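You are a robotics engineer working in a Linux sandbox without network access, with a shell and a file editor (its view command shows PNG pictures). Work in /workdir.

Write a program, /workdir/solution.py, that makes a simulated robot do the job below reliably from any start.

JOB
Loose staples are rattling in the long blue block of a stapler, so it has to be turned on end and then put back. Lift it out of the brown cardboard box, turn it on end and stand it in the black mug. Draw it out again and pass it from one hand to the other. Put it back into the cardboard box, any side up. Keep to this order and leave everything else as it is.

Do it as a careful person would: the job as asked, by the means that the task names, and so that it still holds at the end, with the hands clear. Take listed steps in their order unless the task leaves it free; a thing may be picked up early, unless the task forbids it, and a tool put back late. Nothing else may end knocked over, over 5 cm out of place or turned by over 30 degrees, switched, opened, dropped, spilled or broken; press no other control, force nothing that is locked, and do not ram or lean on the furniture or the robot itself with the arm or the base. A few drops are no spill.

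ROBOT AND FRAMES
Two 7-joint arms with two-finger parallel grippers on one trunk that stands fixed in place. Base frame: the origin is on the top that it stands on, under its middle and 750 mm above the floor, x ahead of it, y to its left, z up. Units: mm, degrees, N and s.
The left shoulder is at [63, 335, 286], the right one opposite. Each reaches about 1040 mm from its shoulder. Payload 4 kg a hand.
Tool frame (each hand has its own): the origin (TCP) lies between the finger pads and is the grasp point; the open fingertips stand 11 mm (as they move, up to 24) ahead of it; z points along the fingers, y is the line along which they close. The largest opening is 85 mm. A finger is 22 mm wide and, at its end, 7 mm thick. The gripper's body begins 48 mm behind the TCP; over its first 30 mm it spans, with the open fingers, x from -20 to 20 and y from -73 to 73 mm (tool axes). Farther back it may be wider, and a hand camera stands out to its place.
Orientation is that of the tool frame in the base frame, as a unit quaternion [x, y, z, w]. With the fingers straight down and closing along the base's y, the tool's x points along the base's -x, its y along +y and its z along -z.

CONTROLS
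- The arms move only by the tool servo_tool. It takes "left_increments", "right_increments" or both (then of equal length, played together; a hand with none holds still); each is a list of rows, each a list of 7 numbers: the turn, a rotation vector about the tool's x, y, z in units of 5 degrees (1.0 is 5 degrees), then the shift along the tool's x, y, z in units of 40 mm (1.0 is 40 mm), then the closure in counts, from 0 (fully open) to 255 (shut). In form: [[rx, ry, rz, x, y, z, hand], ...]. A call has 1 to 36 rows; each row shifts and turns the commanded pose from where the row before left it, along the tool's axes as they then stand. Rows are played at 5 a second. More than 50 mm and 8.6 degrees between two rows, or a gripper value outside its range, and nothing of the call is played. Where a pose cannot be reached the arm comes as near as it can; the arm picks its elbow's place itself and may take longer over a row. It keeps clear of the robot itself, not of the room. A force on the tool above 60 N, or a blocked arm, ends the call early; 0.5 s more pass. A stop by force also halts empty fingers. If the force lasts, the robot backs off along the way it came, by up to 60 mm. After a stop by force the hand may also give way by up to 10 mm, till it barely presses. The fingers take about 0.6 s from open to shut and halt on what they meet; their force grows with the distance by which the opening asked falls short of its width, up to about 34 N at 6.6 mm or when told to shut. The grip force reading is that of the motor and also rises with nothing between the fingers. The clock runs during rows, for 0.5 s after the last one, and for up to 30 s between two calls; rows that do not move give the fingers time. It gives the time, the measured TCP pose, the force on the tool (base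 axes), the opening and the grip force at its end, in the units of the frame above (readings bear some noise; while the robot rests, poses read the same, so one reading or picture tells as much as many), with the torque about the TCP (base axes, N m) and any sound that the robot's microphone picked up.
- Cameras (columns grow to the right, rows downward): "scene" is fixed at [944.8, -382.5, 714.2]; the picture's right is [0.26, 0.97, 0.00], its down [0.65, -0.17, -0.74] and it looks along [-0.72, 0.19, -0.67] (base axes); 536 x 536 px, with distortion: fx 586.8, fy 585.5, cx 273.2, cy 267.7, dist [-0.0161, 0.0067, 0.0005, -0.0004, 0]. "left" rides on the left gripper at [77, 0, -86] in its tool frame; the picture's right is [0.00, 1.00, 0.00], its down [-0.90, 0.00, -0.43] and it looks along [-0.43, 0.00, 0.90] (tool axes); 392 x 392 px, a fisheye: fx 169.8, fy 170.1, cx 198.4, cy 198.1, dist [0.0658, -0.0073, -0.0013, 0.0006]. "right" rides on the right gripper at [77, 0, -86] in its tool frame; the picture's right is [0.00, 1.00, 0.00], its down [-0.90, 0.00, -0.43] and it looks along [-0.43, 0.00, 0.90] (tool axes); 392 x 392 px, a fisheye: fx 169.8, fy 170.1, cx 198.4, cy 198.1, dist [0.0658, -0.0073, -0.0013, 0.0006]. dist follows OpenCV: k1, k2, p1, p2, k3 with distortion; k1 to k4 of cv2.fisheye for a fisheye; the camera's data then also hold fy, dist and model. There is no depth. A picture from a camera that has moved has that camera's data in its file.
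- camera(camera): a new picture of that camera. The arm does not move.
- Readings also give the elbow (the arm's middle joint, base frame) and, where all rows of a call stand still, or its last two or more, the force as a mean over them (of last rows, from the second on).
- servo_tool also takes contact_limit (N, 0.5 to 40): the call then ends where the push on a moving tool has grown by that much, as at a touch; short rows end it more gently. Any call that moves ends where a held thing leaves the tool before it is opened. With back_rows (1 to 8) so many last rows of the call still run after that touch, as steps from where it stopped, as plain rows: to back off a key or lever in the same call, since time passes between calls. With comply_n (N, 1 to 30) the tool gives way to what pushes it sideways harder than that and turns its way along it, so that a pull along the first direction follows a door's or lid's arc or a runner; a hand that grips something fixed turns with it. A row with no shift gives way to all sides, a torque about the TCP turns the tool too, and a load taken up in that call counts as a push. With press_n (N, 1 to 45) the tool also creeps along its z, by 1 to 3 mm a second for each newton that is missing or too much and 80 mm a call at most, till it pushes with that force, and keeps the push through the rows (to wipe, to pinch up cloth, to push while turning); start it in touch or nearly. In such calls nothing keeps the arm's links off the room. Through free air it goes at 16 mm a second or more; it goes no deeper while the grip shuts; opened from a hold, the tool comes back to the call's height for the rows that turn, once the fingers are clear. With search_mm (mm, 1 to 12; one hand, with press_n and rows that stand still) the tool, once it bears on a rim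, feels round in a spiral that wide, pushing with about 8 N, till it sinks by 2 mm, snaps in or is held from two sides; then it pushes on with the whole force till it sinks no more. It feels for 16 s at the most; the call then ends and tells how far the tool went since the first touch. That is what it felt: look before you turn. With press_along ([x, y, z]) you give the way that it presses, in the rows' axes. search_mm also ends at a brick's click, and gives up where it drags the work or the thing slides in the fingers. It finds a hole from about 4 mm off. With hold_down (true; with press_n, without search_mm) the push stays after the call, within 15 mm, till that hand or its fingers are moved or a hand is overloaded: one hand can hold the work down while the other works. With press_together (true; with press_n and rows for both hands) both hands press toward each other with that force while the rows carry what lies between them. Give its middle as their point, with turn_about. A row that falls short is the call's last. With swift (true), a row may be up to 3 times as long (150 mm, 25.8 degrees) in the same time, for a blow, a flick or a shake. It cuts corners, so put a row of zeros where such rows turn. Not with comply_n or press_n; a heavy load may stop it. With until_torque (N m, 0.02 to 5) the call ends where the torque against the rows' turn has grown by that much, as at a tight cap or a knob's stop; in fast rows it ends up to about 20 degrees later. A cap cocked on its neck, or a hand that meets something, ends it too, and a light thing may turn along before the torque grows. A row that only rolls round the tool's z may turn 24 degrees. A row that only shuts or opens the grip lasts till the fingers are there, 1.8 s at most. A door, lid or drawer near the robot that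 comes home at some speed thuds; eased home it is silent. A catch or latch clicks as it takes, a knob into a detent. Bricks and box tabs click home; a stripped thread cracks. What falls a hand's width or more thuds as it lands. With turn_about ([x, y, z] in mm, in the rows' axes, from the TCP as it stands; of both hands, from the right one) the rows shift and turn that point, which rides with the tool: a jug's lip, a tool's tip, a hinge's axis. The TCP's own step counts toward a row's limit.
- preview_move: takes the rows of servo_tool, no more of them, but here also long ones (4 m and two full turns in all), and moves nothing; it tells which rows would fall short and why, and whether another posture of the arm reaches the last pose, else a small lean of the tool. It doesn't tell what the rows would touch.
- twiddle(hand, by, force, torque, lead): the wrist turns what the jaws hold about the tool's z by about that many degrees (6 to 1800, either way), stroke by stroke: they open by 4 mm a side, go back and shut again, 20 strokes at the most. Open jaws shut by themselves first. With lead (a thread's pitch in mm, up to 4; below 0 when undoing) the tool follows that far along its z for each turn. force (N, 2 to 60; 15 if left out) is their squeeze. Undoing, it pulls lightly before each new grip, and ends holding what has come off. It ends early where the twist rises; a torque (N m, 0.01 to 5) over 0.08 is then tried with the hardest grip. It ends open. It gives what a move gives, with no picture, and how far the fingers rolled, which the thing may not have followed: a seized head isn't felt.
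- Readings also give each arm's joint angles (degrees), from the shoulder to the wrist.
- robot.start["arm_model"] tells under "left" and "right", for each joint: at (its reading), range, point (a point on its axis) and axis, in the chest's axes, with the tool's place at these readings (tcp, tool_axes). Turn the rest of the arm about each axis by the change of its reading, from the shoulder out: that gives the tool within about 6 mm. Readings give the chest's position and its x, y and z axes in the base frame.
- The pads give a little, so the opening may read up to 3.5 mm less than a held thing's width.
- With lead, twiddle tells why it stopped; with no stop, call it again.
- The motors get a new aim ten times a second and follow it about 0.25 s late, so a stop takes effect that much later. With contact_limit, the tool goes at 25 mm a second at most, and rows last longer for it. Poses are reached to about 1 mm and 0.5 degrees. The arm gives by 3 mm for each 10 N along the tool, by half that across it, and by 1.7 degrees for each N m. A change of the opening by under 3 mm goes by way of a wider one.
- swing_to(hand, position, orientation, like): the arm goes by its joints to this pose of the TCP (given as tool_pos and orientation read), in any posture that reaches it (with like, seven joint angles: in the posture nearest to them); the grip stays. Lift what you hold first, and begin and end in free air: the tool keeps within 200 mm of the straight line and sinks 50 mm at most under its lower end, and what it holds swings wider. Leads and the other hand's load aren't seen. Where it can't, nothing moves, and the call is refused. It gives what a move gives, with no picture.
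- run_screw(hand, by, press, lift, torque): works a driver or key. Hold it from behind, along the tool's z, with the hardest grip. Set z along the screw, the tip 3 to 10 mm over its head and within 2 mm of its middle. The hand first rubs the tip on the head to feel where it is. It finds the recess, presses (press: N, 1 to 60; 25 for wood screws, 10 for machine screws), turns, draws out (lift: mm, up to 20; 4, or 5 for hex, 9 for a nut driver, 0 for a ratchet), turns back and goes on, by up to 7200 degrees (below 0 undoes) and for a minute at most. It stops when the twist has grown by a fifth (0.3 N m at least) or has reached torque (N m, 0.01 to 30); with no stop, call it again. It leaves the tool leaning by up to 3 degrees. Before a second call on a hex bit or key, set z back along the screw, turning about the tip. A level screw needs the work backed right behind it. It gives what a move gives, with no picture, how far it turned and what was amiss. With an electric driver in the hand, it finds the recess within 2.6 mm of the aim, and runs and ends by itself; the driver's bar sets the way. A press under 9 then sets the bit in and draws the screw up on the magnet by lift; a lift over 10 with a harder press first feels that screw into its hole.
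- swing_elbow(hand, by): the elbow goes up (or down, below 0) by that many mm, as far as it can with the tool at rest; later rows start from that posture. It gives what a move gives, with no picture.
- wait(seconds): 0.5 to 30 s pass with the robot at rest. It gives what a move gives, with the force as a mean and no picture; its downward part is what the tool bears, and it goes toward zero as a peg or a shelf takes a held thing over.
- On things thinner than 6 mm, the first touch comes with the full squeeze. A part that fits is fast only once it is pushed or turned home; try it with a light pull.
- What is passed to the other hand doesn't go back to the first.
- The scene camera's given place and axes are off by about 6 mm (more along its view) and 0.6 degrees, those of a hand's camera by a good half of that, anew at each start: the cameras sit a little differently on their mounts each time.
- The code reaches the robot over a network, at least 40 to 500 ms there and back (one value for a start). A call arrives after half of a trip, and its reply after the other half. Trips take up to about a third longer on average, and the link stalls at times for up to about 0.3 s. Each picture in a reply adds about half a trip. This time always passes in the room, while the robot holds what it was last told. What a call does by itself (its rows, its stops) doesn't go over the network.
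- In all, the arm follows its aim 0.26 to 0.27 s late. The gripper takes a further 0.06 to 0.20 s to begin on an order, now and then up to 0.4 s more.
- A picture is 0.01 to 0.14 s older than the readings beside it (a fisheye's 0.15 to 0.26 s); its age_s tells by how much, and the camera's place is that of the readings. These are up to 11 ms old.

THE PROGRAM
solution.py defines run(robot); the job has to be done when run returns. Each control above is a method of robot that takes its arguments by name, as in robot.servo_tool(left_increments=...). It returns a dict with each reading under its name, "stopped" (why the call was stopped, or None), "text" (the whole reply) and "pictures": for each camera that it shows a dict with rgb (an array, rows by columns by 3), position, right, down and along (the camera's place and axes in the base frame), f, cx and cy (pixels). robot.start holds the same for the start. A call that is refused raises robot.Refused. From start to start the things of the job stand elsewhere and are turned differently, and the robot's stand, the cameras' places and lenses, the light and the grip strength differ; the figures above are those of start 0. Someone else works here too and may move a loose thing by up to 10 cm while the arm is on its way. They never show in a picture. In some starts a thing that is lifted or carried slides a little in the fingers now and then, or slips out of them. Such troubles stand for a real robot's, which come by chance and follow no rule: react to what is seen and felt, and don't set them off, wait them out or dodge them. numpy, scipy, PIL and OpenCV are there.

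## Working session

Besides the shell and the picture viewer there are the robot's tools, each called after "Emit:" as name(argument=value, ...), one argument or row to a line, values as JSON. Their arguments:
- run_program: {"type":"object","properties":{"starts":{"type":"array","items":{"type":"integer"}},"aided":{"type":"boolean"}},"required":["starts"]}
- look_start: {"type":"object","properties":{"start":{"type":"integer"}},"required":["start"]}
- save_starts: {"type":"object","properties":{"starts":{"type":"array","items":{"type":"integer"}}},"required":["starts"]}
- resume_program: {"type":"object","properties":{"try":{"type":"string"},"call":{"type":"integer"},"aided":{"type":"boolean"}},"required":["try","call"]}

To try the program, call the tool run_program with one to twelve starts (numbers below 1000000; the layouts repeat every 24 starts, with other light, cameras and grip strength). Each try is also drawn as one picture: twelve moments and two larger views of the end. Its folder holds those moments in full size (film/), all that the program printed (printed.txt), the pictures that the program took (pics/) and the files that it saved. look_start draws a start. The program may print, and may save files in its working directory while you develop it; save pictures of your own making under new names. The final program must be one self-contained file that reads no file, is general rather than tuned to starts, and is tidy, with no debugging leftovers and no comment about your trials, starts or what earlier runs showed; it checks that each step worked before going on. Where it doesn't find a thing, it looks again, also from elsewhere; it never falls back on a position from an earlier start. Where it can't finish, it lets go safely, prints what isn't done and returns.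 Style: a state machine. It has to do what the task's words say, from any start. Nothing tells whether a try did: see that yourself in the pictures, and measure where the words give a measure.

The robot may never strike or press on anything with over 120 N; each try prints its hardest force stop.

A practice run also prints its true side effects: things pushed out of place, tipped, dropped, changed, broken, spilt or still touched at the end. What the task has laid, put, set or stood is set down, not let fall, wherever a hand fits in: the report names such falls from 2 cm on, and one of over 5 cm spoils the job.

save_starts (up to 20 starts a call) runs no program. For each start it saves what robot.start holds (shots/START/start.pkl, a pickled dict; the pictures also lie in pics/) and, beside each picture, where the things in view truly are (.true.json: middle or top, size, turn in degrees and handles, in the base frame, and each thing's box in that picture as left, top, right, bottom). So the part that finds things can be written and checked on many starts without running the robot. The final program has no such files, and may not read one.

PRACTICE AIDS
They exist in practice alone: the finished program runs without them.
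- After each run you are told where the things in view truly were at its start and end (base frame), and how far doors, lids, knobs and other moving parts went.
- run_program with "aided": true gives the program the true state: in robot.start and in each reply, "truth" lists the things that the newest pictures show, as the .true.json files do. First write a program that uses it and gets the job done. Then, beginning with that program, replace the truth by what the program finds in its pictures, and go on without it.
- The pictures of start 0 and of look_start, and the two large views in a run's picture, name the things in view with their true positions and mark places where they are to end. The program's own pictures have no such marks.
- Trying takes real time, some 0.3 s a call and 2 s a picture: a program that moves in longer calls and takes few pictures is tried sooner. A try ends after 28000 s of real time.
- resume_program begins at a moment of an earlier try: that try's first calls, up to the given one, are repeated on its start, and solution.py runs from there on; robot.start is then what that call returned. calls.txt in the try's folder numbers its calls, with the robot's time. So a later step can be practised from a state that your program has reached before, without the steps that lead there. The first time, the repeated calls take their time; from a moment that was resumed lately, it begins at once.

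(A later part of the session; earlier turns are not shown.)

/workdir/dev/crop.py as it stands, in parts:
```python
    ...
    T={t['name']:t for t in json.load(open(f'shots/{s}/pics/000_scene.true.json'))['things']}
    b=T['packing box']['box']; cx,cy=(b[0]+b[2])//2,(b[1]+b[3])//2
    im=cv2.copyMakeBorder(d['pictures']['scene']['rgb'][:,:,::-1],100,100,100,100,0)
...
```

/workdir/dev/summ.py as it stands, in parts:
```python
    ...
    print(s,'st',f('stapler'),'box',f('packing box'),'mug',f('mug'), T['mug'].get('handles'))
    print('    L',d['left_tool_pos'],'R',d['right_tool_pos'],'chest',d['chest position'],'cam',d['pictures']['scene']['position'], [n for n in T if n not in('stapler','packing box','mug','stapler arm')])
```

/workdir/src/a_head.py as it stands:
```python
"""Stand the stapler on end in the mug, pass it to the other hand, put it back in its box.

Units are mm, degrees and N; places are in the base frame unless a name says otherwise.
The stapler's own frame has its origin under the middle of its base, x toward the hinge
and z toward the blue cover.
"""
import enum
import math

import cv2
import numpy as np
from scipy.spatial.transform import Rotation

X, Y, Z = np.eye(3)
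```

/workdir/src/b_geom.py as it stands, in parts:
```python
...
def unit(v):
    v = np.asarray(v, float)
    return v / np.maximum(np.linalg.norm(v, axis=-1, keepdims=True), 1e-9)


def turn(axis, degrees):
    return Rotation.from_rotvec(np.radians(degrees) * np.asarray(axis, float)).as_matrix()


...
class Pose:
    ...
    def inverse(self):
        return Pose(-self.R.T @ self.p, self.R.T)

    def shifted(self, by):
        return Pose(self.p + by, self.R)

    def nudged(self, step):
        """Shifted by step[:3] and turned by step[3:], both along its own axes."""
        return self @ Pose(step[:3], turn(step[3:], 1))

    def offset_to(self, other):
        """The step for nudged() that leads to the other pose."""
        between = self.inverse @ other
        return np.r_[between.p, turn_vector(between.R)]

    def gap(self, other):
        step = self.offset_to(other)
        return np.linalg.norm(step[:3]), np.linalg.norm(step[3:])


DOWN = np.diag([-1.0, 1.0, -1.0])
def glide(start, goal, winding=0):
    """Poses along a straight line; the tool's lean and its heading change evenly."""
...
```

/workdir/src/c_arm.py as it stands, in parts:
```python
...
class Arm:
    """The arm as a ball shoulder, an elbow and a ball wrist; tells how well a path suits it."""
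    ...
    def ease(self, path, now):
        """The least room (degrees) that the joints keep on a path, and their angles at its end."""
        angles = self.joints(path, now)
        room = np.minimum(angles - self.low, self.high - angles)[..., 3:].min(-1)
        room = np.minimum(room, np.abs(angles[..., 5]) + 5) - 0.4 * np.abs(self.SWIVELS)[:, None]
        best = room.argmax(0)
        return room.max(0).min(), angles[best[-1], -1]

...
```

```bash
cd /workdir && cat > src/d_hand.py <<'E'

class Trouble(Exception):
    """A step did not work out; the job decides how to go on."""


class Dropped(Trouble):
    """The stapler has left the fingers."""


class Link:
    """The robot, with its newest readings."""

    def __init__(self, robot):
        self.robot, self.readings = robot, dict(robot.start)

    def call(self, control, **arguments):
        try:
            reply = getattr(self.robot, control)(**arguments)
        except self.robot.Refused as refusal:
            raise Trouble(f"{control} was refused: {refusal}") from None
        self.readings.update(reply)
        return reply


class Hand:
    FULL_OPENING = 85.0

    def __init__(self, link, side):
        self.link, self.side = link, side
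        start = link.robot.start
        chest = Pose(start["chest position"], np.transpose(start["chest axes"]))
        self.arm = Arm(start["arm_model"][side], chest)
        self.closure = 0
        self.load = None

    def read(self, name):
        return np.array(self.link.readings[f"{self.side}_{name}"], float)

    @property
    def pose(self):
        return Pose(self.read("tool_pos"), Rotation.from_quat(self.read("orientation")).as_matrix())

    def route(self, *goals):
        """The path through the goals that suits the joints best, and the room it leaves them."""
        pose, angles, least, legs = self.pose, self.read("joint angles"), np.inf, []
        for goal in goals:
            paths = [glide(pose, goal, winding) for winding in (0, 1, -1)]
            rated = [(*self.arm.ease(path, angles), path) for path in paths]
            room, angles, path = max(rated, key=lambda r: min(r[0], 25) - 0.2 * len(r[2]))
            pose, least = goal, min(least, room)
            legs.append(path)
        return least, legs

    def follow(self, path, **guards):
        """Play a path; returns why the robot stopped it early, or None."""
        for first in range(0, len(path), 36):
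            part = [self.pose] + path[first:first + 36]
            steps = np.array([a.offset_to(b) for a, b in zip(part, part[1:])])
            rows = np.c_[steps[:, 3:] / 5, steps[:, :3] / 40, np.full(len(steps), self.closure)]
            stopped = self.play(rows.tolist(), **guards)
            if stopped:
                return stopped
        return None

    def play(self, rows, **guards):
        stopped = self.link.call("servo_tool", **{f"{self.side}_increments": rows}, **guards)["stopped"]
        if self.load is not None and (self.read("opening") < 15 or "left the" in (stopped or "")):
            self.load = None
            raise Dropped(f"the stapler left the {self.side} hand")
        return stopped

    def move(self, goal):
        """Go through free air to a pose."""
        for _ in range(3):
            stopped = self.follow(self.route(goal)[1][0])
            if stopped:
                raise Trouble(stopped)
            distance, angle = self.pose.gap(goal)
            if distance < 3 and angle < 2:
                return
        raise Trouble(f"the {self.side} hand does not reach {goal.p.round()}")

    def feel(self, goal, limit):
        """Go slowly to a pose, or until a touch; tells whether there was one."""
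        count = max(1, math.ceil(self.pose.gap(goal)[0] / 4))
        step = self.pose.offset_to(goal)
        path = [self.pose.nudged(step * (i + 1) / count) for i in range(count)]
        return self.follow(path, contact_limit=limit) is not None

    def open(self, width=FULL_OPENING):
        self.load = None
        self.closure = round(3.0 * (self.FULL_OPENING - width))
        self.play([[0] * 6 + [self.closure]] * 3)

    def shut(self):
        self.closure = 255
        self.play([[0] * 6 + [self.closure]] * 4)
        return float(self.read("opening"))

E
cat > dev/rec.py <<'E'

# ---- development recorder (not part of the final program)
import pickle, traceback, time as _time
class Recorder:
    def __init__(s,robot):
        s._r=robot; s.start=robot.start; s.Refused=robot.Refused; s.log=[]; s.state=dict(robot.start); s.n=0; s.note=''
        s.log.append(dict(n=0,note='start',reply=dict(robot.start),state={}))
    def __getattr__(s,name):
        def f(**kw):
            r=getattr(s._r,name)(**kw); s.n+=1
            s.state.update({k:v for k,v in r.items() if k not in('pictures','truth','text','arm_model')})
            if name=='camera':
                s.log.append(dict(n=s.n,note=s.note,cam=kw['camera'],reply=r,state={k:v for k,v in s.state.items() if k not in('pictures','truth','text','arm_model')}))
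            elif name!='preview_move':
                h=kw.get('hand') or ('left' if 'left_increments' in kw else 'right')
                g=lambda k:s.state[h+'_'+k]
                print(f"  #{s.n} {s.state['clock']:.1f} {name[:7]} {h[0]} n={len(kw.get(h+'_increments',[]))} p={g('tool_pos')} F={g('force')} op={g('opening')} J={[round(j) for j in g('joint angles')]} ez={g('elbow')[2]:.0f}", ('STOP: '+r['stopped']) if r['stopped'] else '', *[f'{k}: {v}' for k,v in r.items() if 'sound' in k or 'short' in k or 'heard' in k])
            return r
        return f
_run=run
def run(robot):
    rec=Recorder(robot)
    try: _run(rec)
    except Exception: traceback.print_exc(); print('CRASH',traceback.format_exc())
    finally: pickle.dump(rec.log,open('log.pkl','wb'))
E
cat > dev/proto.py <<'E'
def true_stapler(truth):
    T={t['name']:t for t in truth}
    if 'stapler' not in T or 'stapler arm' not in T: return None
    a=T['stapler arm']; s=T['stapler']
    y=-unit(a['axis'])
    L=np.array([[0,0,16],[59,0,24],[2,0,41],[-40,0,56.]]); W=np.array([s['centre'],a['pivot'],a['centre'],a['handles'][0]])
    R=Rotation.align_vectors(np.r_[W-W.mean(0),[y*150]],np.r_[L-L.mean(0),[Y*150]])[0].as_matrix()
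    return Pose(W.mean(0)-R@L.mean(0),R)
def true_mug(truth):
    T={t['name']:t for t in truth}
    if 'mug' not in T: return None
    m=T['mug']; return np.array(m['centre'])*[1,1,0]-turn(Z,m['yaw'])@X*19
def true_box(truth):
    T={t['name']:t for t in truth}
    if 'packing box' not in T: return None
    m=T['packing box']; return Pose(np.array(m['centre'])*[1,1,0],turn(Z,m['yaw']))
def side_grip(u,n,th):
    return Pose([u,0,n],turn(Y,-th)@np.diag([1.,-1,-1]))
def run(robot):
    link=Link(robot); L,R=Hand(link,'left'),Hand(link,'right')
    W={}
    def see(cam,note):
        robot.note=note
        t=link.call('camera',camera=cam)['truth']; upd(t)
        S=W['S']; print('see',note,cam,'S',S.p.round(1),S.R[:,0].round(2),S.R[:,2].round(2),'M',W['M'].round(0),'B',W['B'].p,[x['now'] for x in t if x['name']=='stapler arm'])
        for h in (L,R):
            if h.load is not None:
                h.load=h.pose.inverse@S; g=h.load.inverse; print('   grip',h.side,g.p.round(1),'th',round(math.degrees(math.atan2(g.R[0,2],-g.R[2,2])),1))
    def upd(t):
        for k,f in (('S',true_stapler),('M',true_mug),('B',true_box)):
            v=f(t)
            if v is not None: W[k]=v
    upd(robot.start['truth'])
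    def overlook(h,target,height,heading):
        Rr=turn(Z,heading)@DOWN@turn(Y,12)
        h.move(Pose(np.array(target)*[1,1,0]+Z*height-Rr@[77,0,-86],Rr))
    try:
        L.move(Pose([400,330,340],turn(Z,120)@DOWN))
        overlook(R,W['M'],330,90); see('right','mug'); see('scene','survey')
        overlook(R,W['S'].p,300,180); see('right','box')
        th=40 if np.linalg.norm(W['M']-W['S']([-150,0,0]))>130 else 15
        G=side_grip(-48,43,th)
        R.open(58)
        for i in range(3):
            S0=W['S']; R.move((S0@G).shifted(Z*70)); see('right','pre')
            if S0.gap(W['S'])[0]<3: break
        print('touch',R.feel(W['S']@G,8)); see('right','at')
        print('shut',R.shut()); R.load=G.inverse
        R.move(R.pose.shifted(Z*115)); see('right','lift')
        def stand(az,tip): return Pose(W['M']+Z*(tip+75),turn(Z,az)@turn(Y,90))@Pose([0,0,-26])
        def rate(az):
            a=stand(az,120)@R.load.inverse; b=stand(az,8)@R.load.inverse
            return min(R.route(a,b,stand(az,8)@side_grip(-50,43,55))[0],30)-0.02*abs(az-90)
        az=max(range(0,360,15),key=rate); print('az',az,rate(az))
        R.move(R.pose.shifted(Z*60))
        R.move(stand(az,150)@R.load.inverse); see('right','hover'); see('scene','hover')
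        for i in range(2):
            R.move(stand(az,112)@R.load.inverse); see('right','hover2')
        print('touch',R.feel(stand(az,0)@R.load.inverse,5)); see('right','down')
        R.open(62); see('right','released')
        R.move(R.pose@Pose([0,0,-60])); see('right','back'); see('scene','back')
        G=side_grip(-50,43,55)
        R.move(W['S']@G@Pose([0,0,-55])); see('right','pre2')
        print('touch',R.feel(W['S']@G,6))
        print('shut',R.shut()); R.load=G.inverse; see('right','at2')
        print('touch',R.feel(R.pose.shifted(Z*30),8))
        R.move(R.pose.shifted(Z*90)); see('right','out')
        def level(yaw): return Pose(W['B'].p+Z*125,turn(Z,yaw))
        yaw=max(range(45,106,15),key=lambda y:min(R.route(level(y)@R.load.inverse)[0],25)-0.05*abs(y-90)); print('yaw',yaw)
        R.move((level(yaw)@R.load.inverse).shifted(Z*60))
        R.move(level(yaw)@R.load.inverse); see('right','offer'); see('scene','offer')
        G=side_grip(15,40,-5)
        L.open(62)
        L.move((W['S']@G).shifted(Z*130+Y*60)); see('left','pre3a')
        L.move((W['S']@G).shifted(Z*60)); see('left','pre3')
        print('touch',L.feel(W['S']@G,6))
        print('shut',L.shut()); L.load=G.inverse; see('left','both')
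        R.open(62); R.move(R.pose@Pose([0,0,-80])); see('left','taken'); see('right','taken')
        R.move(Pose([400,-330,330],turn(Z,200)@DOWN))
        def lay(z): return Pose(W['B'].p+Z*z,W['B'].R)
        L.move(lay(70)@L.load.inverse); see('left','over')
        L.move(lay(60)@L.load.inverse)
        print('touch',L.feel(lay(-3)@L.load.inverse,5)); see('left','laid')
        L.open(58); L.move(L.pose.shifted(Z*150)); see('left','end')
    except Trouble as e:
        print('TROUBLE',repr(e)); L.load=R.load=None; link.call('wait',seconds=1); see('scene','trouble'); see('right','trouble'); see('left','trouble')
E
cat src/a_head.py src/b_geom.py src/c_arm.py src/d_hand.py dev/proto.py dev/rec.py > solution.py
```

```text
(no output)
```

Emit:
run_program(
  starts=[0],
  aided=true,
)

```text
start 0: the program ran to its end; ended at 100 s after 62 calls; force stops 0; side effects: none; picture: runs/005_start0/film.png
truly, at the start (base frame, mm): stapler middle [460.0, -80.0, 20.0], turned 90.0 degrees; mug middle [455.0, -413.0, 48.0], turned -146.0 degrees; packing box middle [460.0, -80.0, 25.0], turned 90.0 degrees; stapler arm middle [460.0, -78.0, 45.0], turned to -0.0 degrees (shut 0.0, open 9.0); wooden stick middle [388.0, 171.0, 70.0], turned 158.0 degrees; fruit bread pack middle [369.0, 177.0, 30.0], turned -135.0 degrees; rubber stamp middle [270.0, 20.0, 39.0], turned 100.0 degrees; cracker pack middle [522.0, 245.0, 27.0], turned 165.0 degrees; wafer pack middle [448.0, 230.0, 20.0], turned 155.0 degrees; ink pad middle [250.0, -90.0, 8.0], turned 90.0 degrees; wooden bowl middle [440.0, 248.0, 31.0], turned 90.0 degrees; index card middle [310.0, -230.0, 1.0], turned 178.0 degrees; plain sheet middle [537.0, 317.0, 58.0]
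truly, at the end (base frame, mm): stapler middle [462.0, -80.0, 20.0], turned 90.0 degrees; mug middle [455.0, -413.0, 48.0], turned -146.0 degrees; packing box middle [461.0, -80.0, 25.0], turned 90.0 degrees; stapler arm middle [462.0, -79.0, 45.0], turned to -0.0 degrees (shut 0.0, open 9.0); rubber stamp middle [270.0, 20.0, 39.0], turned 100.0 degrees; ink pad middle [250.0, -90.0, 8.0], turned 90.0 degrees; wooden stick middle [388.0, 171.0, 70.0], turned 158.0 degrees; index card middle [310.0, -230.0, 1.0], turned 178.0 degrees; fruit bread pack middle [369.0, 177.0, 30.0], turned -135.0 degrees; wafer pack middle [448.0, 230.0, 20.0], turned 155.0 degrees; cracker pack middle [522.0, 245.0, 27.0], turned 165.0 degrees; wooden bowl middle [440.0, 248.0, 31.0], turned 90.0 degrees; cake pack middle [361.0, 297.0, 31.0], turned 150.0 degrees
truly, parts that move: stapler arm turns from 0 (shut) to 9 (open) degrees: -0 at the start, -0 to 0.5 on the way, -0 at the end
z=642 
see pre3 left S [460.  -88.8 119.8] [-0.    0.98 -0.2 ] [0.   0.2  0.98] M [ 471. -402.    0.] B [460. -80.   0.] [-0.0]
   grip right [-50.1   0.1  40.5] th 66.2
  #47 77.8 servo_t l n=16 p=[459.5, -67.1, 154.4] F=[0.6, 0.3, -0.4] op=62.4 J=[43, 36, 9, 89, -25, 49, -110] ez=630 
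touch False
  #48 79.8 servo_t l n=4 p=[459.4, -67.2, 154.4] F=[0.3, -0.4, 1.0] op=34.9 J=[43, 36, 9, 89, -26, 48, -110] ez=627 
shut 34.9
see both left S [460.  -89.3 119.5] [ 0.    0.98 -0.22] [0.   0.22 0.98] M [ 471. -402.    0.] B [460. -80.   0.] [-0.0]
   grip left [14.   0.6 38.9] th -4.2
   grip right [-50.3   0.2  40. ] th 67.1
  #50 82.0 servo_t r n=3 p=[459.7, -129.6, 169.4] F=[0.1, -0.4, 0.6] op=62.5 J=[-36, 46, -42, 113, -41, 41, 127] ez=582 
  #51 83.4 servo_t r n=3 p=[461.2, -195.9, 215.3] F=[0.1, 0.1, 0.6] op=62.5 J=[-44, 40, -41, 108, -36, 55, 124] ez=610 
see taken left S [459.  -88.8 119.1] [ 0.    0.98 -0.21] [0.   0.21 0.98] M [ 471. -402.    0.] B [460. -80.   0.] [-0.0]
   grip left [14.2  0.  39.1] th -4.8
see taken right S [459.  -88.8 119.1] [ 0.    0.98 -0.21] [0.   0.21 0.98] M [ 471. -402.    0.] B [460. -80.   0.] [-0.0]
   grip left [14.2  0.  39.1] th -4.8
  #54 88.4 servo_t r n=17 p=[399.8, -329.7, 329.8] F=[0.3, -0.1, 1.2] op=62.5 J=[-20, 5, -21, 97, 2, 78, 18] ez=709 
  #55 89.6 servo_t l n=2 p=[460.4, -66.6, 109.6] F=[0.7, 0.0, 0.3] op=34.9 J=[51, 43, 15, 82, -18, 54, -120] ez=595 
see over left S [460.  -81.2  70.6] [ 0.    1.   -0.01] [0.   0.01 1.  ] M [ 471. -402.    0.] B [460. -80.   0.] [-0.0]
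   grip left [14.1 -0.4 39.2] th -4.3
  #57 90.9 servo_t l n=1 p=[459.1, -65.4, 99.2] F=[-0.2, 0.4, 0.4] op=34.9 J=[51, 44, 15, 82, -18, 53, -120] ez=589 
  #58 95.1 servo_t l n=16 p=[461.7, -66.1, 42.6] F=[-0.3, 0.4, -0.4] op=34.9 J=[51, 49, 14, 84, -19, 47, -119] ez=557 STOP: stopped in row 16 (left hand): the force on the tool changed by as much as was asked; the commanded pose now lies on the row's line, as far along as the tool got
touch True
see laid left S [462.  -79.9   3.7] [0.   1.   0.01] [-0.   -0.01  1.  ] M [ 471. -402.    0.] B [461. -80.   0.] [0.5]
   grip left [14.2  0.3 38.8] th -4.6
  #60 97.2 servo_t l n=3 p=[461.9, -65.1, 42.3] F=[0.1, 0.0, -0.1] op=58.5 J=[51, 49, 14, 84, -19, 47, -119] ez=557 
  #61 99.2 servo_t l n=5 p=[462.4, -64.9, 192.6] F=[-0.4, -0.1, -1.1] op=58.5 J=[52, 38, 18, 75, -15, 67, -123] ez=616 
see end left S [462.  -80.2   4. ] [0. 1. 0.] [ 0. -0.  1.] M [ 471. -402.    0.] B [461. -80.   0.] [-0.0]
```

```bash
cd /workdir && head -n 88 runs/005_start0/printed.txt | sed 's/ M \[.*B [^]]*\]//; s/; the commanded.*//' | cut -c1-190
```

```text
  #1 3.9 servo_t l n=16 p=[399.9, 330.4, 340.0] F=[-0.2, 0.1, 0.9] op=85.3 J=[7, 4, 8, 97, 0, 79, 61] ez=706 
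  #2 7.5 servo_t r n=14 p=[470.0, -345.2, 229.8] F=[-0.3, 0.0, -0.6] op=85.0 J=[38, 22, 42, 101, -3, 62, -86] ez=672 
see mug right S [460. -80.   4.] [ 0.  1. -0.] [0. 0. 1.] [-0.0]
see survey scene S [460. -80.   4.] [ 0.  1. -0.] [0. 0. 1.] [-0.0]
  #5 11.9 servo_t r n=15 p=[404.3, -79.3, 199.3] F=[-0.4, 0.5, -0.2] op=85.0 J=[53, 17, 14, 110, 5, 45, -44] ez=688 
see box right S [460. -80.   4.] [ 0.  1. -0.] [0. 0. 1.] [-0.0]
  #7 14.1 servo_t r n=3 p=[404.3, -79.7, 199.5] F=[1.0, -0.2, 0.6] op=58.3 J=[53, 17, 14, 110, 5, 45, -43] ez=688 
  #8 18.5 servo_t r n=18 p=[459.1, -127.8, 116.3] F=[0.8, -1.3, 0.3] op=58.3 J=[-26, 43, -39, 114, -29, 31, 112] ez=593 
see pre right S [460. -80.   4.] [ 0.  1. -0.] [0. 0. 1.] [-0.0]
  #10 23.3 servo_t r n=18 p=[461.2, -129.0, 47.3] F=[-0.6, -0.2, 0.8] op=58.4 J=[-26, 54, -39, 115, -28, 20, 116] ez=536 
touch False
see at right S [460. -80.   4.] [ 0.  1. -0.] [0. 0. 1.] [-0.0]
  #12 25.6 servo_t r n=4 p=[460.9, -129.0, 47.6] F=[-0.5, 0.4, 1.0] op=34.5 J=[-26, 54, -39, 115, -28, 20, 116] ez=536 
shut 34.5
  #13 27.2 servo_t r n=4 p=[461.8, -129.4, 162.9] F=[-0.6, 0.0, -2.3] op=34.5 J=[-27, 36, -39, 112, -30, 37, 108] ez=627 
see lift right S [462.  -86.5 114.2] [-0.    0.99 -0.13] [-0.    0.13  0.99] [-0.0]
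   grip right [-49.    0.2  42.6] th 47.2
az 90 30.0
  #15 29.5 servo_t r n=2 p=[461.6, -129.3, 222.8] F=[0.2, -0.1, -3.2] op=34.5 J=[-28, 29, -40, 108, -30, 47, 103] ez=652 
  #16 32.7 servo_t r n=12 p=[471.9, -385.7, 272.9] F=[0.5, 1.0, -1.6] op=34.5 J=[11, 25, -13, 98, 44, 82, 50] ez=668 
see hover right S [ 472.  -432.3  228.8] [-0.   -0.13 -0.99] [-0.    0.99 -0.13] [-0.0]
   grip right [-49.7   0.1  40.7] th 55.0
see hover scene S [ 471.7 -432.6  228.7] [-0.   -0.13 -0.99] [ 0.    0.99 -0.13] [-0.0]
   grip right [-49.7  -0.   41. ] th 54.9
  #19 34.7 servo_t r n=2 p=[471.1, -388.9, 236.5] F=[0.2, 0.1, -2.2] op=34.5 J=[6, 24, -14, 102, 41, 73, 52] ez=669 
see hover2 right S [ 471.  -430.   187.2] [ 0.  0. -1.] [0. 1. 0.] [-0.0]
   grip right [-49.2  -0.1  41.2] th 54.4
  #21 36.0 servo_t r n=1 p=[470.9, -386.7, 237.1] F=[0.3, 0.2, -1.9] op=34.5 J=[7, 24, -14, 101, 41, 73, 51] ez=667 
see hover2 right S [ 471.  -427.7  187.5] [-0.   -0.01 -1.  ] [-0.    1.   -0.01] [-0.0]
   grip right [-49.9   0.1  40.7] th 54.9
  #23 43.0 servo_t r n=29 p=[468.4, -387.9, 131.3] F=[-0.2, -0.5, -2.2] op=34.5 J=[9, 35, -11, 109, 48, 60, 38] ez=632 STOP: stopped in row 29 (right hand): the force on the tool changed by 
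touch True
see down right S [ 469.  -429.    82.2] [ 0.  0. -1.] [0. 1. 0.] [-0.0]
   grip right [-49.    0.6  41.2] th 54.4
  #25 45.2 servo_t r n=3 p=[468.7, -387.6, 131.4] F=[-0.6, -1.1, 0.0] op=62.1 J=[9, 35, -11, 109, 48, 60, 39] ez=633 
see released right S [ 469.3 -426.9   82.4] [-0.01 -0.02 -1.  ] [ 0.    1.   -0.02] [-0.0]
  #27 46.9 servo_t r n=2 p=[467.2, -353.1, 180.6] F=[-1.4, -0.4, 0.2] op=62.1 J=[11, 30, -14, 104, 42, 69, 42] ez=646 
see back right S [ 469.3 -426.9   82.4] [-0.01 -0.02 -1.  ] [ 0.    1.   -0.02] [-0.0]
see back scene S [ 469.3 -426.9   82.4] [-0.01 -0.02 -1.  ] [ 0.    1.   -0.02] [-0.0]
  #30 48.6 servo_t r n=1 p=[471.2, -350.4, 175.2] F=[0.3, 0.4, -0.5] op=62.1 J=[12, 32, -13, 103, 42, 70, 42] ez=639 
see pre2 right S [ 469.3 -426.9   82.4] [-0.01 -0.02 -1.  ] [ 0.    1.   -0.02] [-0.0]
  #32 52.6 servo_t r n=14 p=[468.5, -383.4, 131.6] F=[-0.1, 1.2, 0.2] op=62.1 J=[9, 36, -11, 107, 46, 62, 39] ez=627 
touch False
  #33 54.5 servo_t r n=4 p=[469.0, -383.2, 132.0] F=[0.7, -0.2, 0.1] op=34.7 J=[10, 36, -11, 107, 46, 62, 39] ez=628 
shut 34.7
see at2 right S [ 469.  -427.2   82.2] [ 0.   -0.01 -1.  ] [ 0.    1.   -0.01] [-0.0]
   grip right [-50.4  -0.   43.3] th 54.7
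  #35 57.2 servo_t r n=8 p=[468.4, -383.4, 160.9] F=[0.2, 0.8, -2.8] op=34.7 J=[9, 32, -12, 106, 44, 66, 43] ez=642 
touch False
  #36 58.6 servo_t r n=3 p=[468.2, -381.8, 250.4] F=[0.8, -0.7, -2.1] op=34.7 J=[8, 24, -14, 99, 40, 77, 53] ez=669 
see out right S [ 468.  -426.2  200.5] [-0.   -0.01 -1.  ] [-0.    1.   -0.01] [-0.0]
   grip right [-50.2  -0.2  44. ] th 54.4
yaw 90
  #38 62.8 servo_t r n=13 p=[461.6, -131.2, 229.9] F=[-1.0, 0.4, -1.9] op=34.7 J=[-36, 37, -43, 110, -40, 50, 120] ez=623 
  #39 64.0 servo_t r n=2 p=[459.9, -130.0, 169.7] F=[-0.5, 0.9, -2.7] op=34.7 J=[-36, 46, -42, 113, -41, 41, 127] ez=584 
see offer right S [460.  -88.3 120.3] [-0.    0.98 -0.19] [-0.    0.19  0.98] [-0.0]
   grip right [-50.2   0.1  40.7] th 65.4
see offer scene S [459.5 -88.  119.8] [ 0.    0.98 -0.19] [-0.    0.19  0.98] [-0.0]
   grip right [-50.5  -0.5  41.2] th 65.3
  #42 66.3 servo_t l n=3 p=[400.1, 329.7, 339.9] F=[0.3, 0.6, 0.3] op=62.4 J=[7, 4, 8, 96, 0, 80, 61] ez=707 
  #43 71.7 servo_t l n=23 p=[459.5, -5.1, 286.0] F=[-0.1, -0.6, 0.6] op=62.4 J=[41, 24, 13, 83, -20, 67, -113] ez=670 
see pre3a left S [460.  -88.6 120.2] [ 0.    0.98 -0.2 ] [0.   0.2  0.98] [-0.0]
   grip right [-50.    0.1  40.3] th 65.8
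  #45 73.5 servo_t l n=3 p=[460.0, -66.6, 217.9] F=[-0.6, 0.6, 0.0] op=62.4 J=[44, 32, 11, 83, -22, 58, -114] ez=642 
see pre3 left S [460.  -88.8 119.8] [-0.    0.98 -0.2 ] [0.   0.2  0.98] [-0.0]
   grip right [-50.1   0.1  40.5] th 66.2
  #47 77.8 servo_t l n=16 p=[459.5, -67.1, 154.4] F=[0.6, 0.3, -0.4] op=62.4 J=[43, 36, 9, 89, -25, 49, -110] ez=630 
touch False
  #48 79.8 servo_t l n=4 p=[459.4, -67.2, 154.4] F=[0.3, -0.4, 1.0] op=34.9 J=[43, 36, 9, 89, -26, 48, -110] ez=627 
shut 34.9
see both left S [460.  -89.3 119.5] [ 0.    0.98 -0.22] [0.   0.22 0.98] [-0.0]
   grip left [14.   0.6 38.9] th -4.2
   grip right [-50.3   0.2  40. ] th 67.1
  #50 82.0 servo_t r n=3 p=[459.7, -129.6, 169.4] F=[0.1, -0.4, 0.6] op=62.5 J=[-36, 46, -42, 113, -41, 41, 127] ez=582 
  #51 83.4 servo_t r n=3 p=[461.2, -195.9, 215.3] F=[0.1, 0.1, 0.6] op=62.5 J=[-44, 40, -41, 108, -36, 55, 124] ez=610 
see taken left S [459.  -88.8 119.1] [ 0.    0.98 -0.21] [0.   0.21 0.98] [-0.0]
   grip left [14.2  0.  39.1] th -4.8
see taken right S [459.  -88.8 119.1] [ 0.    0.98 -0.21] [0.   0.21 0.98] [-0.0]
   grip left [14.2  0.  39.1] th -4.8
  #54 88.4 servo_t r n=17 p=[399.8, -329.7, 329.8] F=[0.3, -0.1, 1.2] op=62.5 J=[-20, 5, -21, 97, 2, 78, 18] ez=709 
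  #55 89.6 servo_t l n=2 p=[460.4, -66.6, 109.6] F=[0.7, 0.0, 0.3] op=34.9 J=[51, 43, 15, 82, -18, 54, -120] ez=595 
see over left S [460.  -81.2  70.6] [ 0.    1.   -0.01] [0.   0.01 1.  ] [-0.0]
   grip left [14.1 -0.4 39.2] th -4.3
  #57 90.9 servo_t l n=1 p=[459.1, -65.4, 99.2] F=[-0.2, 0.4, 0.4] op=34.9 J=[51, 44, 15, 82, -18, 53, -120] ez=589 
  #58 95.1 servo_t l n=16 p=[461.7, -66.1, 42.6] F=[-0.3, 0.4, -0.4] op=34.9 J=[51, 49, 14, 84, -19, 47, -119] ez=557 STOP: stopped in row 16 (left hand): the force on the tool changed by as
touch True
see laid left S [462.  -79.9   3.7] [0.   1.   0.01] [-0.   -0.01  1.  ] [0.5]
   grip left [14.2  0.3 38.8] th -4.6
```

View /workdir/runs/005_start0/film.png

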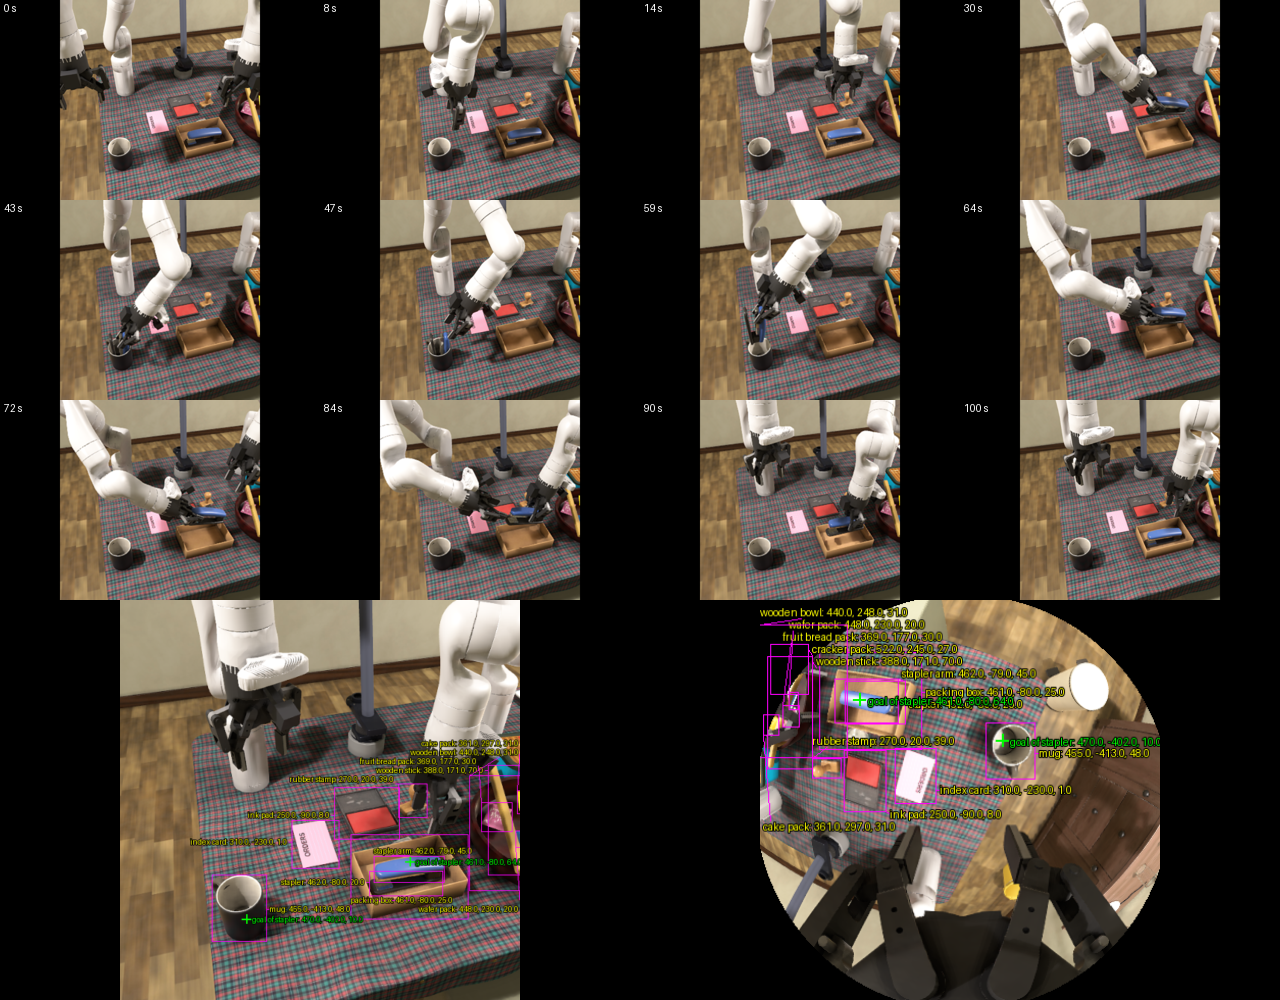

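```bash
cd /workdir && python3 - <<'E'
s=open('dev/proto.py').read()
head=s[:s.index('def run(robot):')]
open('dev/truth.py','w').write(head)
open('dev/ex3.py','w').write('''
def run(robot):
    link=Link(robot); L,R=Hand(link,'left'),Hand(link,'right')
    L.move(Pose([400,330,340],turn(Z,120)@DOWN))
    S=true_stapler(robot.start['truth']); S0=S
    def see():
        return true_stapler(link.call('camera',camera='right')['truth'])
    def th(S):
        g=S.inverse@R.pose; return round(math.degrees(math.atan2(g.R[0,2],-g.R[2,2])),1),g.p.round(1).tolist()
    R.open(58)
    for u,n,t in [(-48,42,30),(-48,42,40),(-44,42,30),(-44,36,30),(-44,48,30),(-44,42,15),(-44,34,15),(-44,28,15),(-44,29,30),(-44,42,45),(-44,48,45),(-44,36,45),(-44,28,40),(-54,42,30),(-38,42,30)]:
        G=side_grip(u,n,t)
        R.move((S@G).shifted(Z*60)); R.move((S@G).shifted(Z*10)); R.feel(S@G,6)
        op=R.shut(); a=th(S)
        P=R.pose
        R.move(P.shifted(Z*110)); b=th(see())
        for i in range(2):
            R.move(P.shifted(Z*180)); R.move(P.shifted(Z*110))
        link.call('wait',seconds=4)
        S=see(); c=th(S)
        print('RES',(u,n,t),op,a,b,c)
        load=R.pose.inverse@S
        R.move((S0@load.inverse).shifted(Z*60)); load=R.pose.inverse@see()
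        R.move((S0@load.inverse).shifted(Z*12)); R.feel((S0@load.inverse).shifted(-Z*4),4); R.open(58); S=see()
''')
E
cat src/a_head.py src/b_geom.py src/c_arm.py src/d_hand.py dev/truth.py dev/ex3.py dev/rec.py > solution.py
```

```text
(no output)
```

Emit:
run_program(
  starts=[0],
  aided=true,
)

```text
start 0: the program ran to its end; ended at 62 s after 36 calls; force stops 0; side effects: stapler arm is still touched; picture: runs/006_start0/film.png
truly, at the start (base frame, mm): stapler middle [460.0, -80.0, 20.0], turned 90.0 degrees; mug middle [455.0, -413.0, 48.0], turned -146.0 degrees; packing box middle [460.0, -80.0, 25.0], turned 90.0 degrees; stapler arm middle [460.0, -78.0, 45.0], turned to -0.0 degrees (shut 0.0, open 9.0); wooden stick middle [388.0, 171.0, 70.0], turned 158.0 degrees; fruit bread pack middle [369.0, 177.0, 30.0], turned -135.0 degrees; rubber stamp middle [270.0, 20.0, 39.0], turned 100.0 degrees; cracker pack middle [522.0, 245.0, 27.0], turned 165.0 degrees; wafer pack middle [448.0, 230.0, 20.0], turned 155.0 degrees; ink pad middle [250.0, -90.0, 8.0], turned 90.0 degrees; wooden bowl middle [440.0, 248.0, 31.0], turned 90.0 degrees; index card middle [310.0, -230.0, 1.0], turned 178.0 degrees; plain sheet middle [537.0, 317.0, 58.0]
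truly, at the end (base frame, mm): stapler middle [460.0, -81.0, 52.0], turned 90.0 degrees; mug middle [455.0, -414.0, 48.0], turned -146.0 degrees; packing box middle [459.0, -75.0, 25.0], turned 90.0 degrees; stapler arm middle [459.0, -78.0, 76.0], turned to -0.0 degrees (shut 0.0, open 9.0); index card middle [310.0, -230.0, 1.0], turned 178.0 degrees; ink pad middle [250.0, -90.0, 8.0], turned 90.0 degrees; rubber stamp middle [270.0, 20.0, 39.0], turned 100.0 degrees; drink sachet middle [459.0, 336.0, 48.0], turned 89.0 degrees; wooden stick middle [388.0, 171.0, 70.0], turned 158.0 degrees; cake pack middle [361.0, 297.0, 31.0], turned 150.0 degrees; plain sheet middle [537.0, 317.0, 58.0]; fruit bread pack middle [369.0, 177.0, 30.0], turned -135.0 degrees; tub lid middle [220.0, 368.0, 74.0], turned 83.0 degrees; drink sachet middle [463.0, 336.0, 14.0], turned 86.0 degrees; wooden bowl middle [440.0, 248.0, 31.0], turned 90.0 degrees; wafer pack middle [448.0, 230.0, 20.0], turned 155.0 degrees
truly, parts that move: stapler arm turns from 0 (shut) to 9 (open) degrees: -0 at the start, -0 to -0 on the way, -0 at the end
ervo_t r n=2 p=[459.6, -127.9, 55.8] F=[-0.2, -0.2, 0.6] op=58.3 J=[-22, 50, -32, 115, -42, 26, 130] ez=560 
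  #24 43.3 servo_t r n=3 p=[459.2, -129.2, 45.6] F=[0.2, -0.4, 0.1] op=58.3 J=[-21, 51, -30, 115, -44, 25, 131] ez=555 
  #25 45.3 servo_t r n=4 p=[459.1, -129.3, 45.7] F=[-0.9, 0.1, 1.0] op=34.1 J=[-21, 51, -30, 115, -44, 25, 131] ez=555 
  #26 47.0 servo_t r n=4 p=[457.4, -129.1, 155.5] F=[-0.1, 1.4, -2.7] op=34.1 J=[-20, 34, -28, 113, -39, 40, 117] ez=639 
  #28 48.7 servo_t r n=3 p=[459.0, -129.9, 226.6] F=[0.0, 0.2, -1.8] op=34.1 J=[-19, 26, -26, 108, -38, 52, 110] ez=666 
  #29 50.1 servo_t r n=3 p=[459.3, -128.6, 155.6] F=[-0.1, 0.1, -2.4] op=34.1 J=[-19, 34, -28, 113, -40, 41, 118] ez=636 
  #30 51.6 servo_t r n=3 p=[459.1, -129.4, 226.1] F=[-0.4, 0.7, -1.8] op=34.1 J=[-20, 26, -27, 108, -37, 52, 109] ez=665 
  #31 53.0 servo_t r n=3 p=[459.6, -129.4, 155.9] F=[0.2, 0.7, -2.6] op=34.1 J=[-19, 34, -28, 112, -39, 41, 117] ez=634 
  #32 57.7 wait r n=0 p=[460.1, -129.6, 156.2] F=[-0.6, 0.7, -2.5] op=34.1 J=[-19, 34, -28, 112, -39, 41, 117] ez=636 
RES (-48, 42, 40) 34.1 (40.0, [-48.3, 0.0, 41.7]) (45.8, [-48.0, 0.6, 40.5]) (68.7, [-45.9, -0.1, 37.0])
  #34 59.7 servo_t r n=4 p=[460.2, -125.7, 101.3] F=[0.7, 0.0, -1.9] op=34.1 J=[-38, 66, -39, 112, -50, 42, 151] ez=462 
  #36 61.4 servo_t r n=2 p=[459.4, -123.0, 73.9] F=[-0.4, 1.2, -2.2] op=34.1 J=[-40, 77, -39, 108, -48, 46, 156] ez=385 STOP: stopped in row 2 (right hand): the arm was blocked; the commanded pose is now the measured one
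Traceback (most recent call last):
  File "solution.py", line 315, in run
    try: _run(rec)
         ~~~~^^^^^
  File "solution.py", line 292, in run
    R.move((S0@load.inverse).shifted(Z*12)); R.feel((S0@load.inverse).shifted(-Z*4),4); R.open(58); S=see()
    ~~~~~~^^^^^^^^^^^^^^^^^^^^^^^^^^^^^^^^^
  File "solution.py", line 228, in move
    raise Trouble(stopped)
<run_path>.Trouble: stopped in row 2 (right hand): the arm was blocked; the commanded pose is now the measured one
CRASH Traceback (most recent call last):
  File "solution.py", line 315, in run
    try: _run(rec)
         ~~~~^^^^^
  File "solution.py", line 292, in run
    R.move((S0@load.inverse).shifted(Z*12)); R.feel((S0@load.inverse).shifted(-Z*4),4); R.open(58); S=see()
    ~~~~~~^^^^^^^^^^^^^^^^^^^^^^^^^^^^^^^^^
  File "solution.py", line 228, in move
    raise Trouble(stopped)
<run_path>.Trouble: stopped in row 2 (right hand): the arm was blocked; the commanded pose is now the measured one
```

```bash
cd /workdir && grep -h -E "RES|CRASH|Error|Trouble" runs/006_start0/printed.txt
```

```text
RES (-48, 42, 30) 33.8 (29.8, [-48.0, -0.1, 42.4]) (30.7, [-48.0, -0.5, 42.5]) (34.6, [-47.5, 0.3, 41.7])
RES (-48, 42, 40) 34.1 (40.0, [-48.3, 0.0, 41.7]) (45.8, [-48.0, 0.6, 40.5]) (68.7, [-45.9, -0.1, 37.0])
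    raise Trouble(stopped)
<run_path>.Trouble: stopped in row 2 (right hand): the arm was blocked; the commanded pose is now the measured one
CRASH Traceback (most recent call last):
    raise Trouble(stopped)
<run_path>.Trouble: stopped in row 2 (right hand): the arm was blocked; the commanded pose is now the measured one
```

```bash
cd /workdir && python3 - <<'E'
s=open('dev/ex3.py').read()
i=s.index("        load=R.pose.inverse@S")
s=s[:i]+"        R.move(P.shifted(Z*80)); R.feel(P.shifted(Z*1),12); R.open(58); S=see()\n"
s=s.replace("[(-48,42,30),(-48,42,40),(-44,42,30),","[(-44,42,30),(-44,42,0),(-44,28,0),").replace("(-44,42,45),(-44,48,45),(-44,36,45),(-44,28,40),","(-44,48,40),(-44,36,40),(-44,30,40),")
open('dev/ex3.py','w').write(s)
E
cat src/a_head.py src/b_geom.py src/c_arm.py src/d_hand.py dev/truth.py dev/ex3.py dev/rec.py > solution.py
```

```text
(no output)
```

Emit:
run_program(
  starts=[0],
  aided=true,
)

```text
start 0: the program ran to its end; ended at 253 s after 152 calls; force stops 0; side effects: wood stick is still touched; picture: runs/007_start0/film.png
truly, at the start (base frame, mm): stapler middle [460.0, -80.0, 20.0], turned 90.0 degrees; mug middle [455.0, -413.0, 48.0], turned -146.0 degrees; packing box middle [460.0, -80.0, 25.0], turned 90.0 degrees; stapler arm middle [460.0, -78.0, 45.0], turned to -0.0 degrees (shut 0.0, open 9.0); wooden stick middle [388.0, 171.0, 70.0], turned 158.0 degrees; fruit bread pack middle [369.0, 177.0, 30.0], turned -135.0 degrees; rubber stamp middle [270.0, 20.0, 39.0], turned 100.0 degrees; cracker pack middle [522.0, 245.0, 27.0], turned 165.0 degrees; wafer pack middle [448.0, 230.0, 20.0], turned 155.0 degrees; ink pad middle [250.0, -90.0, 8.0], turned 90.0 degrees; wooden bowl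 middle [440.0, 248.0, 31.0], turned 90.0 degrees; index card middle [310.0, -230.0, 1.0], turned 178.0 degrees; plain sheet middle [537.0, 317.0, 58.0]
truly, at the end (base frame, mm): stapler middle [470.0, -83.0, 44.0], turned -86.0 degrees; mug middle [455.0, -413.0, 48.0], turned -146.0 degrees; packing box middle [461.0, -95.0, 25.0], turned 91.0 degrees; stapler arm middle [467.0, -81.0, 19.0], turned to -0.0 degrees (shut 0.0, open 9.0); ink pad middle [250.0, -90.0, 8.0], turned 90.0 degrees; rubber stamp middle [270.0, 20.0, 39.0], turned 100.0 degrees; index card middle [310.0, -230.0, 1.0], turned 178.0 degrees; wooden stick middle [398.0, 183.0, 71.0], turned 157.0 degrees; fruit bread pack middle [369.0, 177.0, 30.0], turned -135.0 degrees; drink sachet middle [459.0, 336.0, 48.0], turned 89.0 degrees; cake pack middle [361.0, 297.0, 31.0], turned 150.0 degrees; plain sheet middle [537.0, 317.0, 58.0]; wafer pack middle [448.0, 230.0, 20.0], turned 155.0 degrees; tub lid middle [220.0, 368.0, 74.0], turned 83.0 degrees; drink sachet middle [463.0, 336.0, 14.0], turned 86.0 degrees; cracker pack middle [522.0, 245.0, 27.0], turned 165.0 degrees
truly, parts that move: stapler arm turns from 0 (shut) to 9 (open) degrees: -0 at the start, -0 to 1.6 on the way, -0 at the end
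468.9, -185.4, 200.8] F=[-0.6, -0.1, -2.1] op=37.5 J=[27, 24, 9, 97, -2, 60, 75] ez=672 
  #142 234.1 servo_t r n=3 p=[468.1, -186.1, 272.0] F=[0.5, 0.5, -2.6] op=37.5 J=[27, 20, 9, 89, -1, 72, 74] ez=683 
  #143 235.5 servo_t r n=3 p=[468.8, -183.9, 201.3] F=[0.0, 0.7, -2.5] op=37.5 J=[28, 24, 10, 97, -2, 60, 75] ez=674 
  #144 236.9 servo_t r n=3 p=[470.4, -186.7, 271.6] F=[1.3, 1.4, -2.1] op=37.5 J=[27, 20, 10, 89, -2, 72, 75] ez=683 
  #145 238.3 servo_t r n=3 p=[468.6, -184.4, 201.2] F=[0.3, -0.5, -2.1] op=37.5 J=[27, 24, 9, 97, -2, 60, 75] ez=672 
  #146 243.0 wait r n=0 p=[468.5, -184.3, 201.5] F=[0.7, 0.1, -2.2] op=37.5 J=[27, 24, 9, 97, -2, 60, 75] ez=672 
RES (-44, 29, 30) 38.1 (30.1, [-44.4, 0.0, 28.6]) (78.8, [-61.7, 0.8, 19.6]) (79.2, [-62.4, 1.0, 19.8])
  #148 244.4 servo_t r n=1 p=[468.8, -184.8, 172.0] F=[0.2, 0.0, -2.5] op=37.5 J=[28, 26, 10, 100, -3, 56, 76] ez=662 
  #149 247.2 servo_t r n=20 p=[468.6, -185.6, 142.2] F=[0.0, -0.3, -1.5] op=37.5 J=[27, 28, 9, 102, -3, 51, 76] ez=656 STOP: stopped in row 10 (right hand): the force on the tool changed by as much as was asked; the commanded pose now lies on the row's line, as far along as the tool got
  #150 248.9 servo_t r n=3 p=[468.7, -185.5, 142.3] F=[-0.2, -1.1, 0.2] op=57.9 J=[27, 28, 9, 102, -3, 51, 76] ez=656 
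  #152 253.1 servo_t r n=19 p=[469.9, -71.0, 118.9] F=[0.6, -0.4, -1.0] op=57.9 J=[68, 90, 36, 41, 28, 117, 55] ez=286 STOP: stopped in row 14 (right hand): the arm was blocked (hand on something outside); the commanded pose is now the measured one
Traceback (most recent call last):
  File "solution.py", line 313, in run
    try: _run(rec)
         ~~~~^^^^^
  File "solution.py", line 281, in run
    R.move((S@G).shifted(Z*60)); R.move((S@G).shifted(Z*10)); R.feel(S@G,6)
    ~~~~~~^^^^^^^^^^^^^^^^^^^^^
  File "solution.py", line 228, in move
    raise Trouble(stopped)
<run_path>.Trouble: stopped in row 14 (right hand): the arm was blocked (hand on something outside); the commanded pose is now the measured one
CRASH Traceback (most recent call last):
  File "solution.py", line 313, in run
    try: _run(rec)
         ~~~~^^^^^
  File "solution.py", line 281, in run
    R.move((S@G).shifted(Z*60)); R.move((S@G).shifted(Z*10)); R.feel(S@G,6)
    ~~~~~~^^^^^^^^^^^^^^^^^^^^^
  File "solution.py", line 228, in move
    raise Trouble(stopped)
<run_path>.Trouble: stopped in row 14 (right hand): the arm was blocked (hand on something outside); the commanded pose is now the measured one
```

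```bash
cd /workdir && grep -h -E "RES|CRASH|Error|Trouble" runs/007_start0/printed.txt
```

```text
RES (-44, 42, 30) 34.1 (30.1, [-44.4, 0.3, 42.4]) (30.2, [-44.7, 0.1, 42.5]) (31.6, [-44.6, 0.2, 42.0])
RES (-44, 42, 0) 34.5 (-0.2, [-43.7, -0.0, 42.9]) (-0.3, [-43.8, 0.3, 43.0]) (0.4, [-44.0, 0.0, 42.8])
RES (-44, 28, 0) 35.9 (0.1, [-44.4, -0.2, 29.0]) (0.3, [-44.6, 0.0, 28.9]) (0.3, [-44.3, 0.1, 28.6])
RES (-44, 36, 30) 34.1 (30.2, [-44.6, -0.2, 36.1]) (31.3, [-44.8, 0.1, 36.0]) (33.9, [-44.3, 0.1, 35.6])
RES (-44, 48, 30) 35.2 (30.0, [-43.6, 0.1, 48.4]) (30.3, [-43.7, -0.2, 48.1]) (30.4, [-43.4, 0.2, 48.7])
RES (-44, 42, 15) 34.4 (14.9, [-43.4, 0.5, 42.2]) (14.9, [-43.8, 0.3, 42.7]) (15.0, [-44.0, -0.3, 42.4])
RES (-44, 34, 15) 34.1 (15.0, [-43.6, 0.0, 34.2]) (15.6, [-43.4, -0.4, 34.5]) (16.6, [-43.5, 0.0, 34.2])
RES (-44, 28, 15) 37.8 (15.1, [-43.9, 0.6, 28.1]) (81.1, [-68.5, 0.4, 21.4]) (84.3, [-65.6, 0.2, 24.2])
RES (-44, 29, 30) 38.1 (30.1, [-44.4, 0.0, 28.6]) (78.8, [-61.7, 0.8, 19.6]) (79.2, [-62.4, 1.0, 19.8])
    raise Trouble(stopped)
<run_path>.Trouble: stopped in row 14 (right hand): the arm was blocked (hand on something outside); the commanded pose is now the measured one
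CRASH Traceback (most recent call last):
    raise Trouble(stopped)
<run_path>.Trouble: stopped in row 14 (right hand): the arm was blocked (hand on something outside); the commanded pose is now the measured one
```

```bash
cd /workdir && python3 - <<'E'
import re
s=open('dev/ex3.py').read()
s=re.sub(r"in \[\(-44,42,30\).*\]:","in [(-44,52,30),(-48,48,30),(-40,48,30),(-44,48,15),(-44,52,15),(-44,48,22),(-48,48,22),(-52,48,22),(-44,45,22),(-44,56,22),(-44,52,40),(-44,48,40),(-44,50,50)]:",s)
s=s.replace("        R.move(P.shifted(Z*80))","        if abs(c[0]-t)>35: return\n        R.move(P.shifted(Z*80))")
open('dev/ex3.py','w').write(s)
E
cat src/a_head.py src/b_geom.py src/c_arm.py src/d_hand.py dev/truth.py dev/ex3.py dev/rec.py > solution.py
```

```text
(no output)
```

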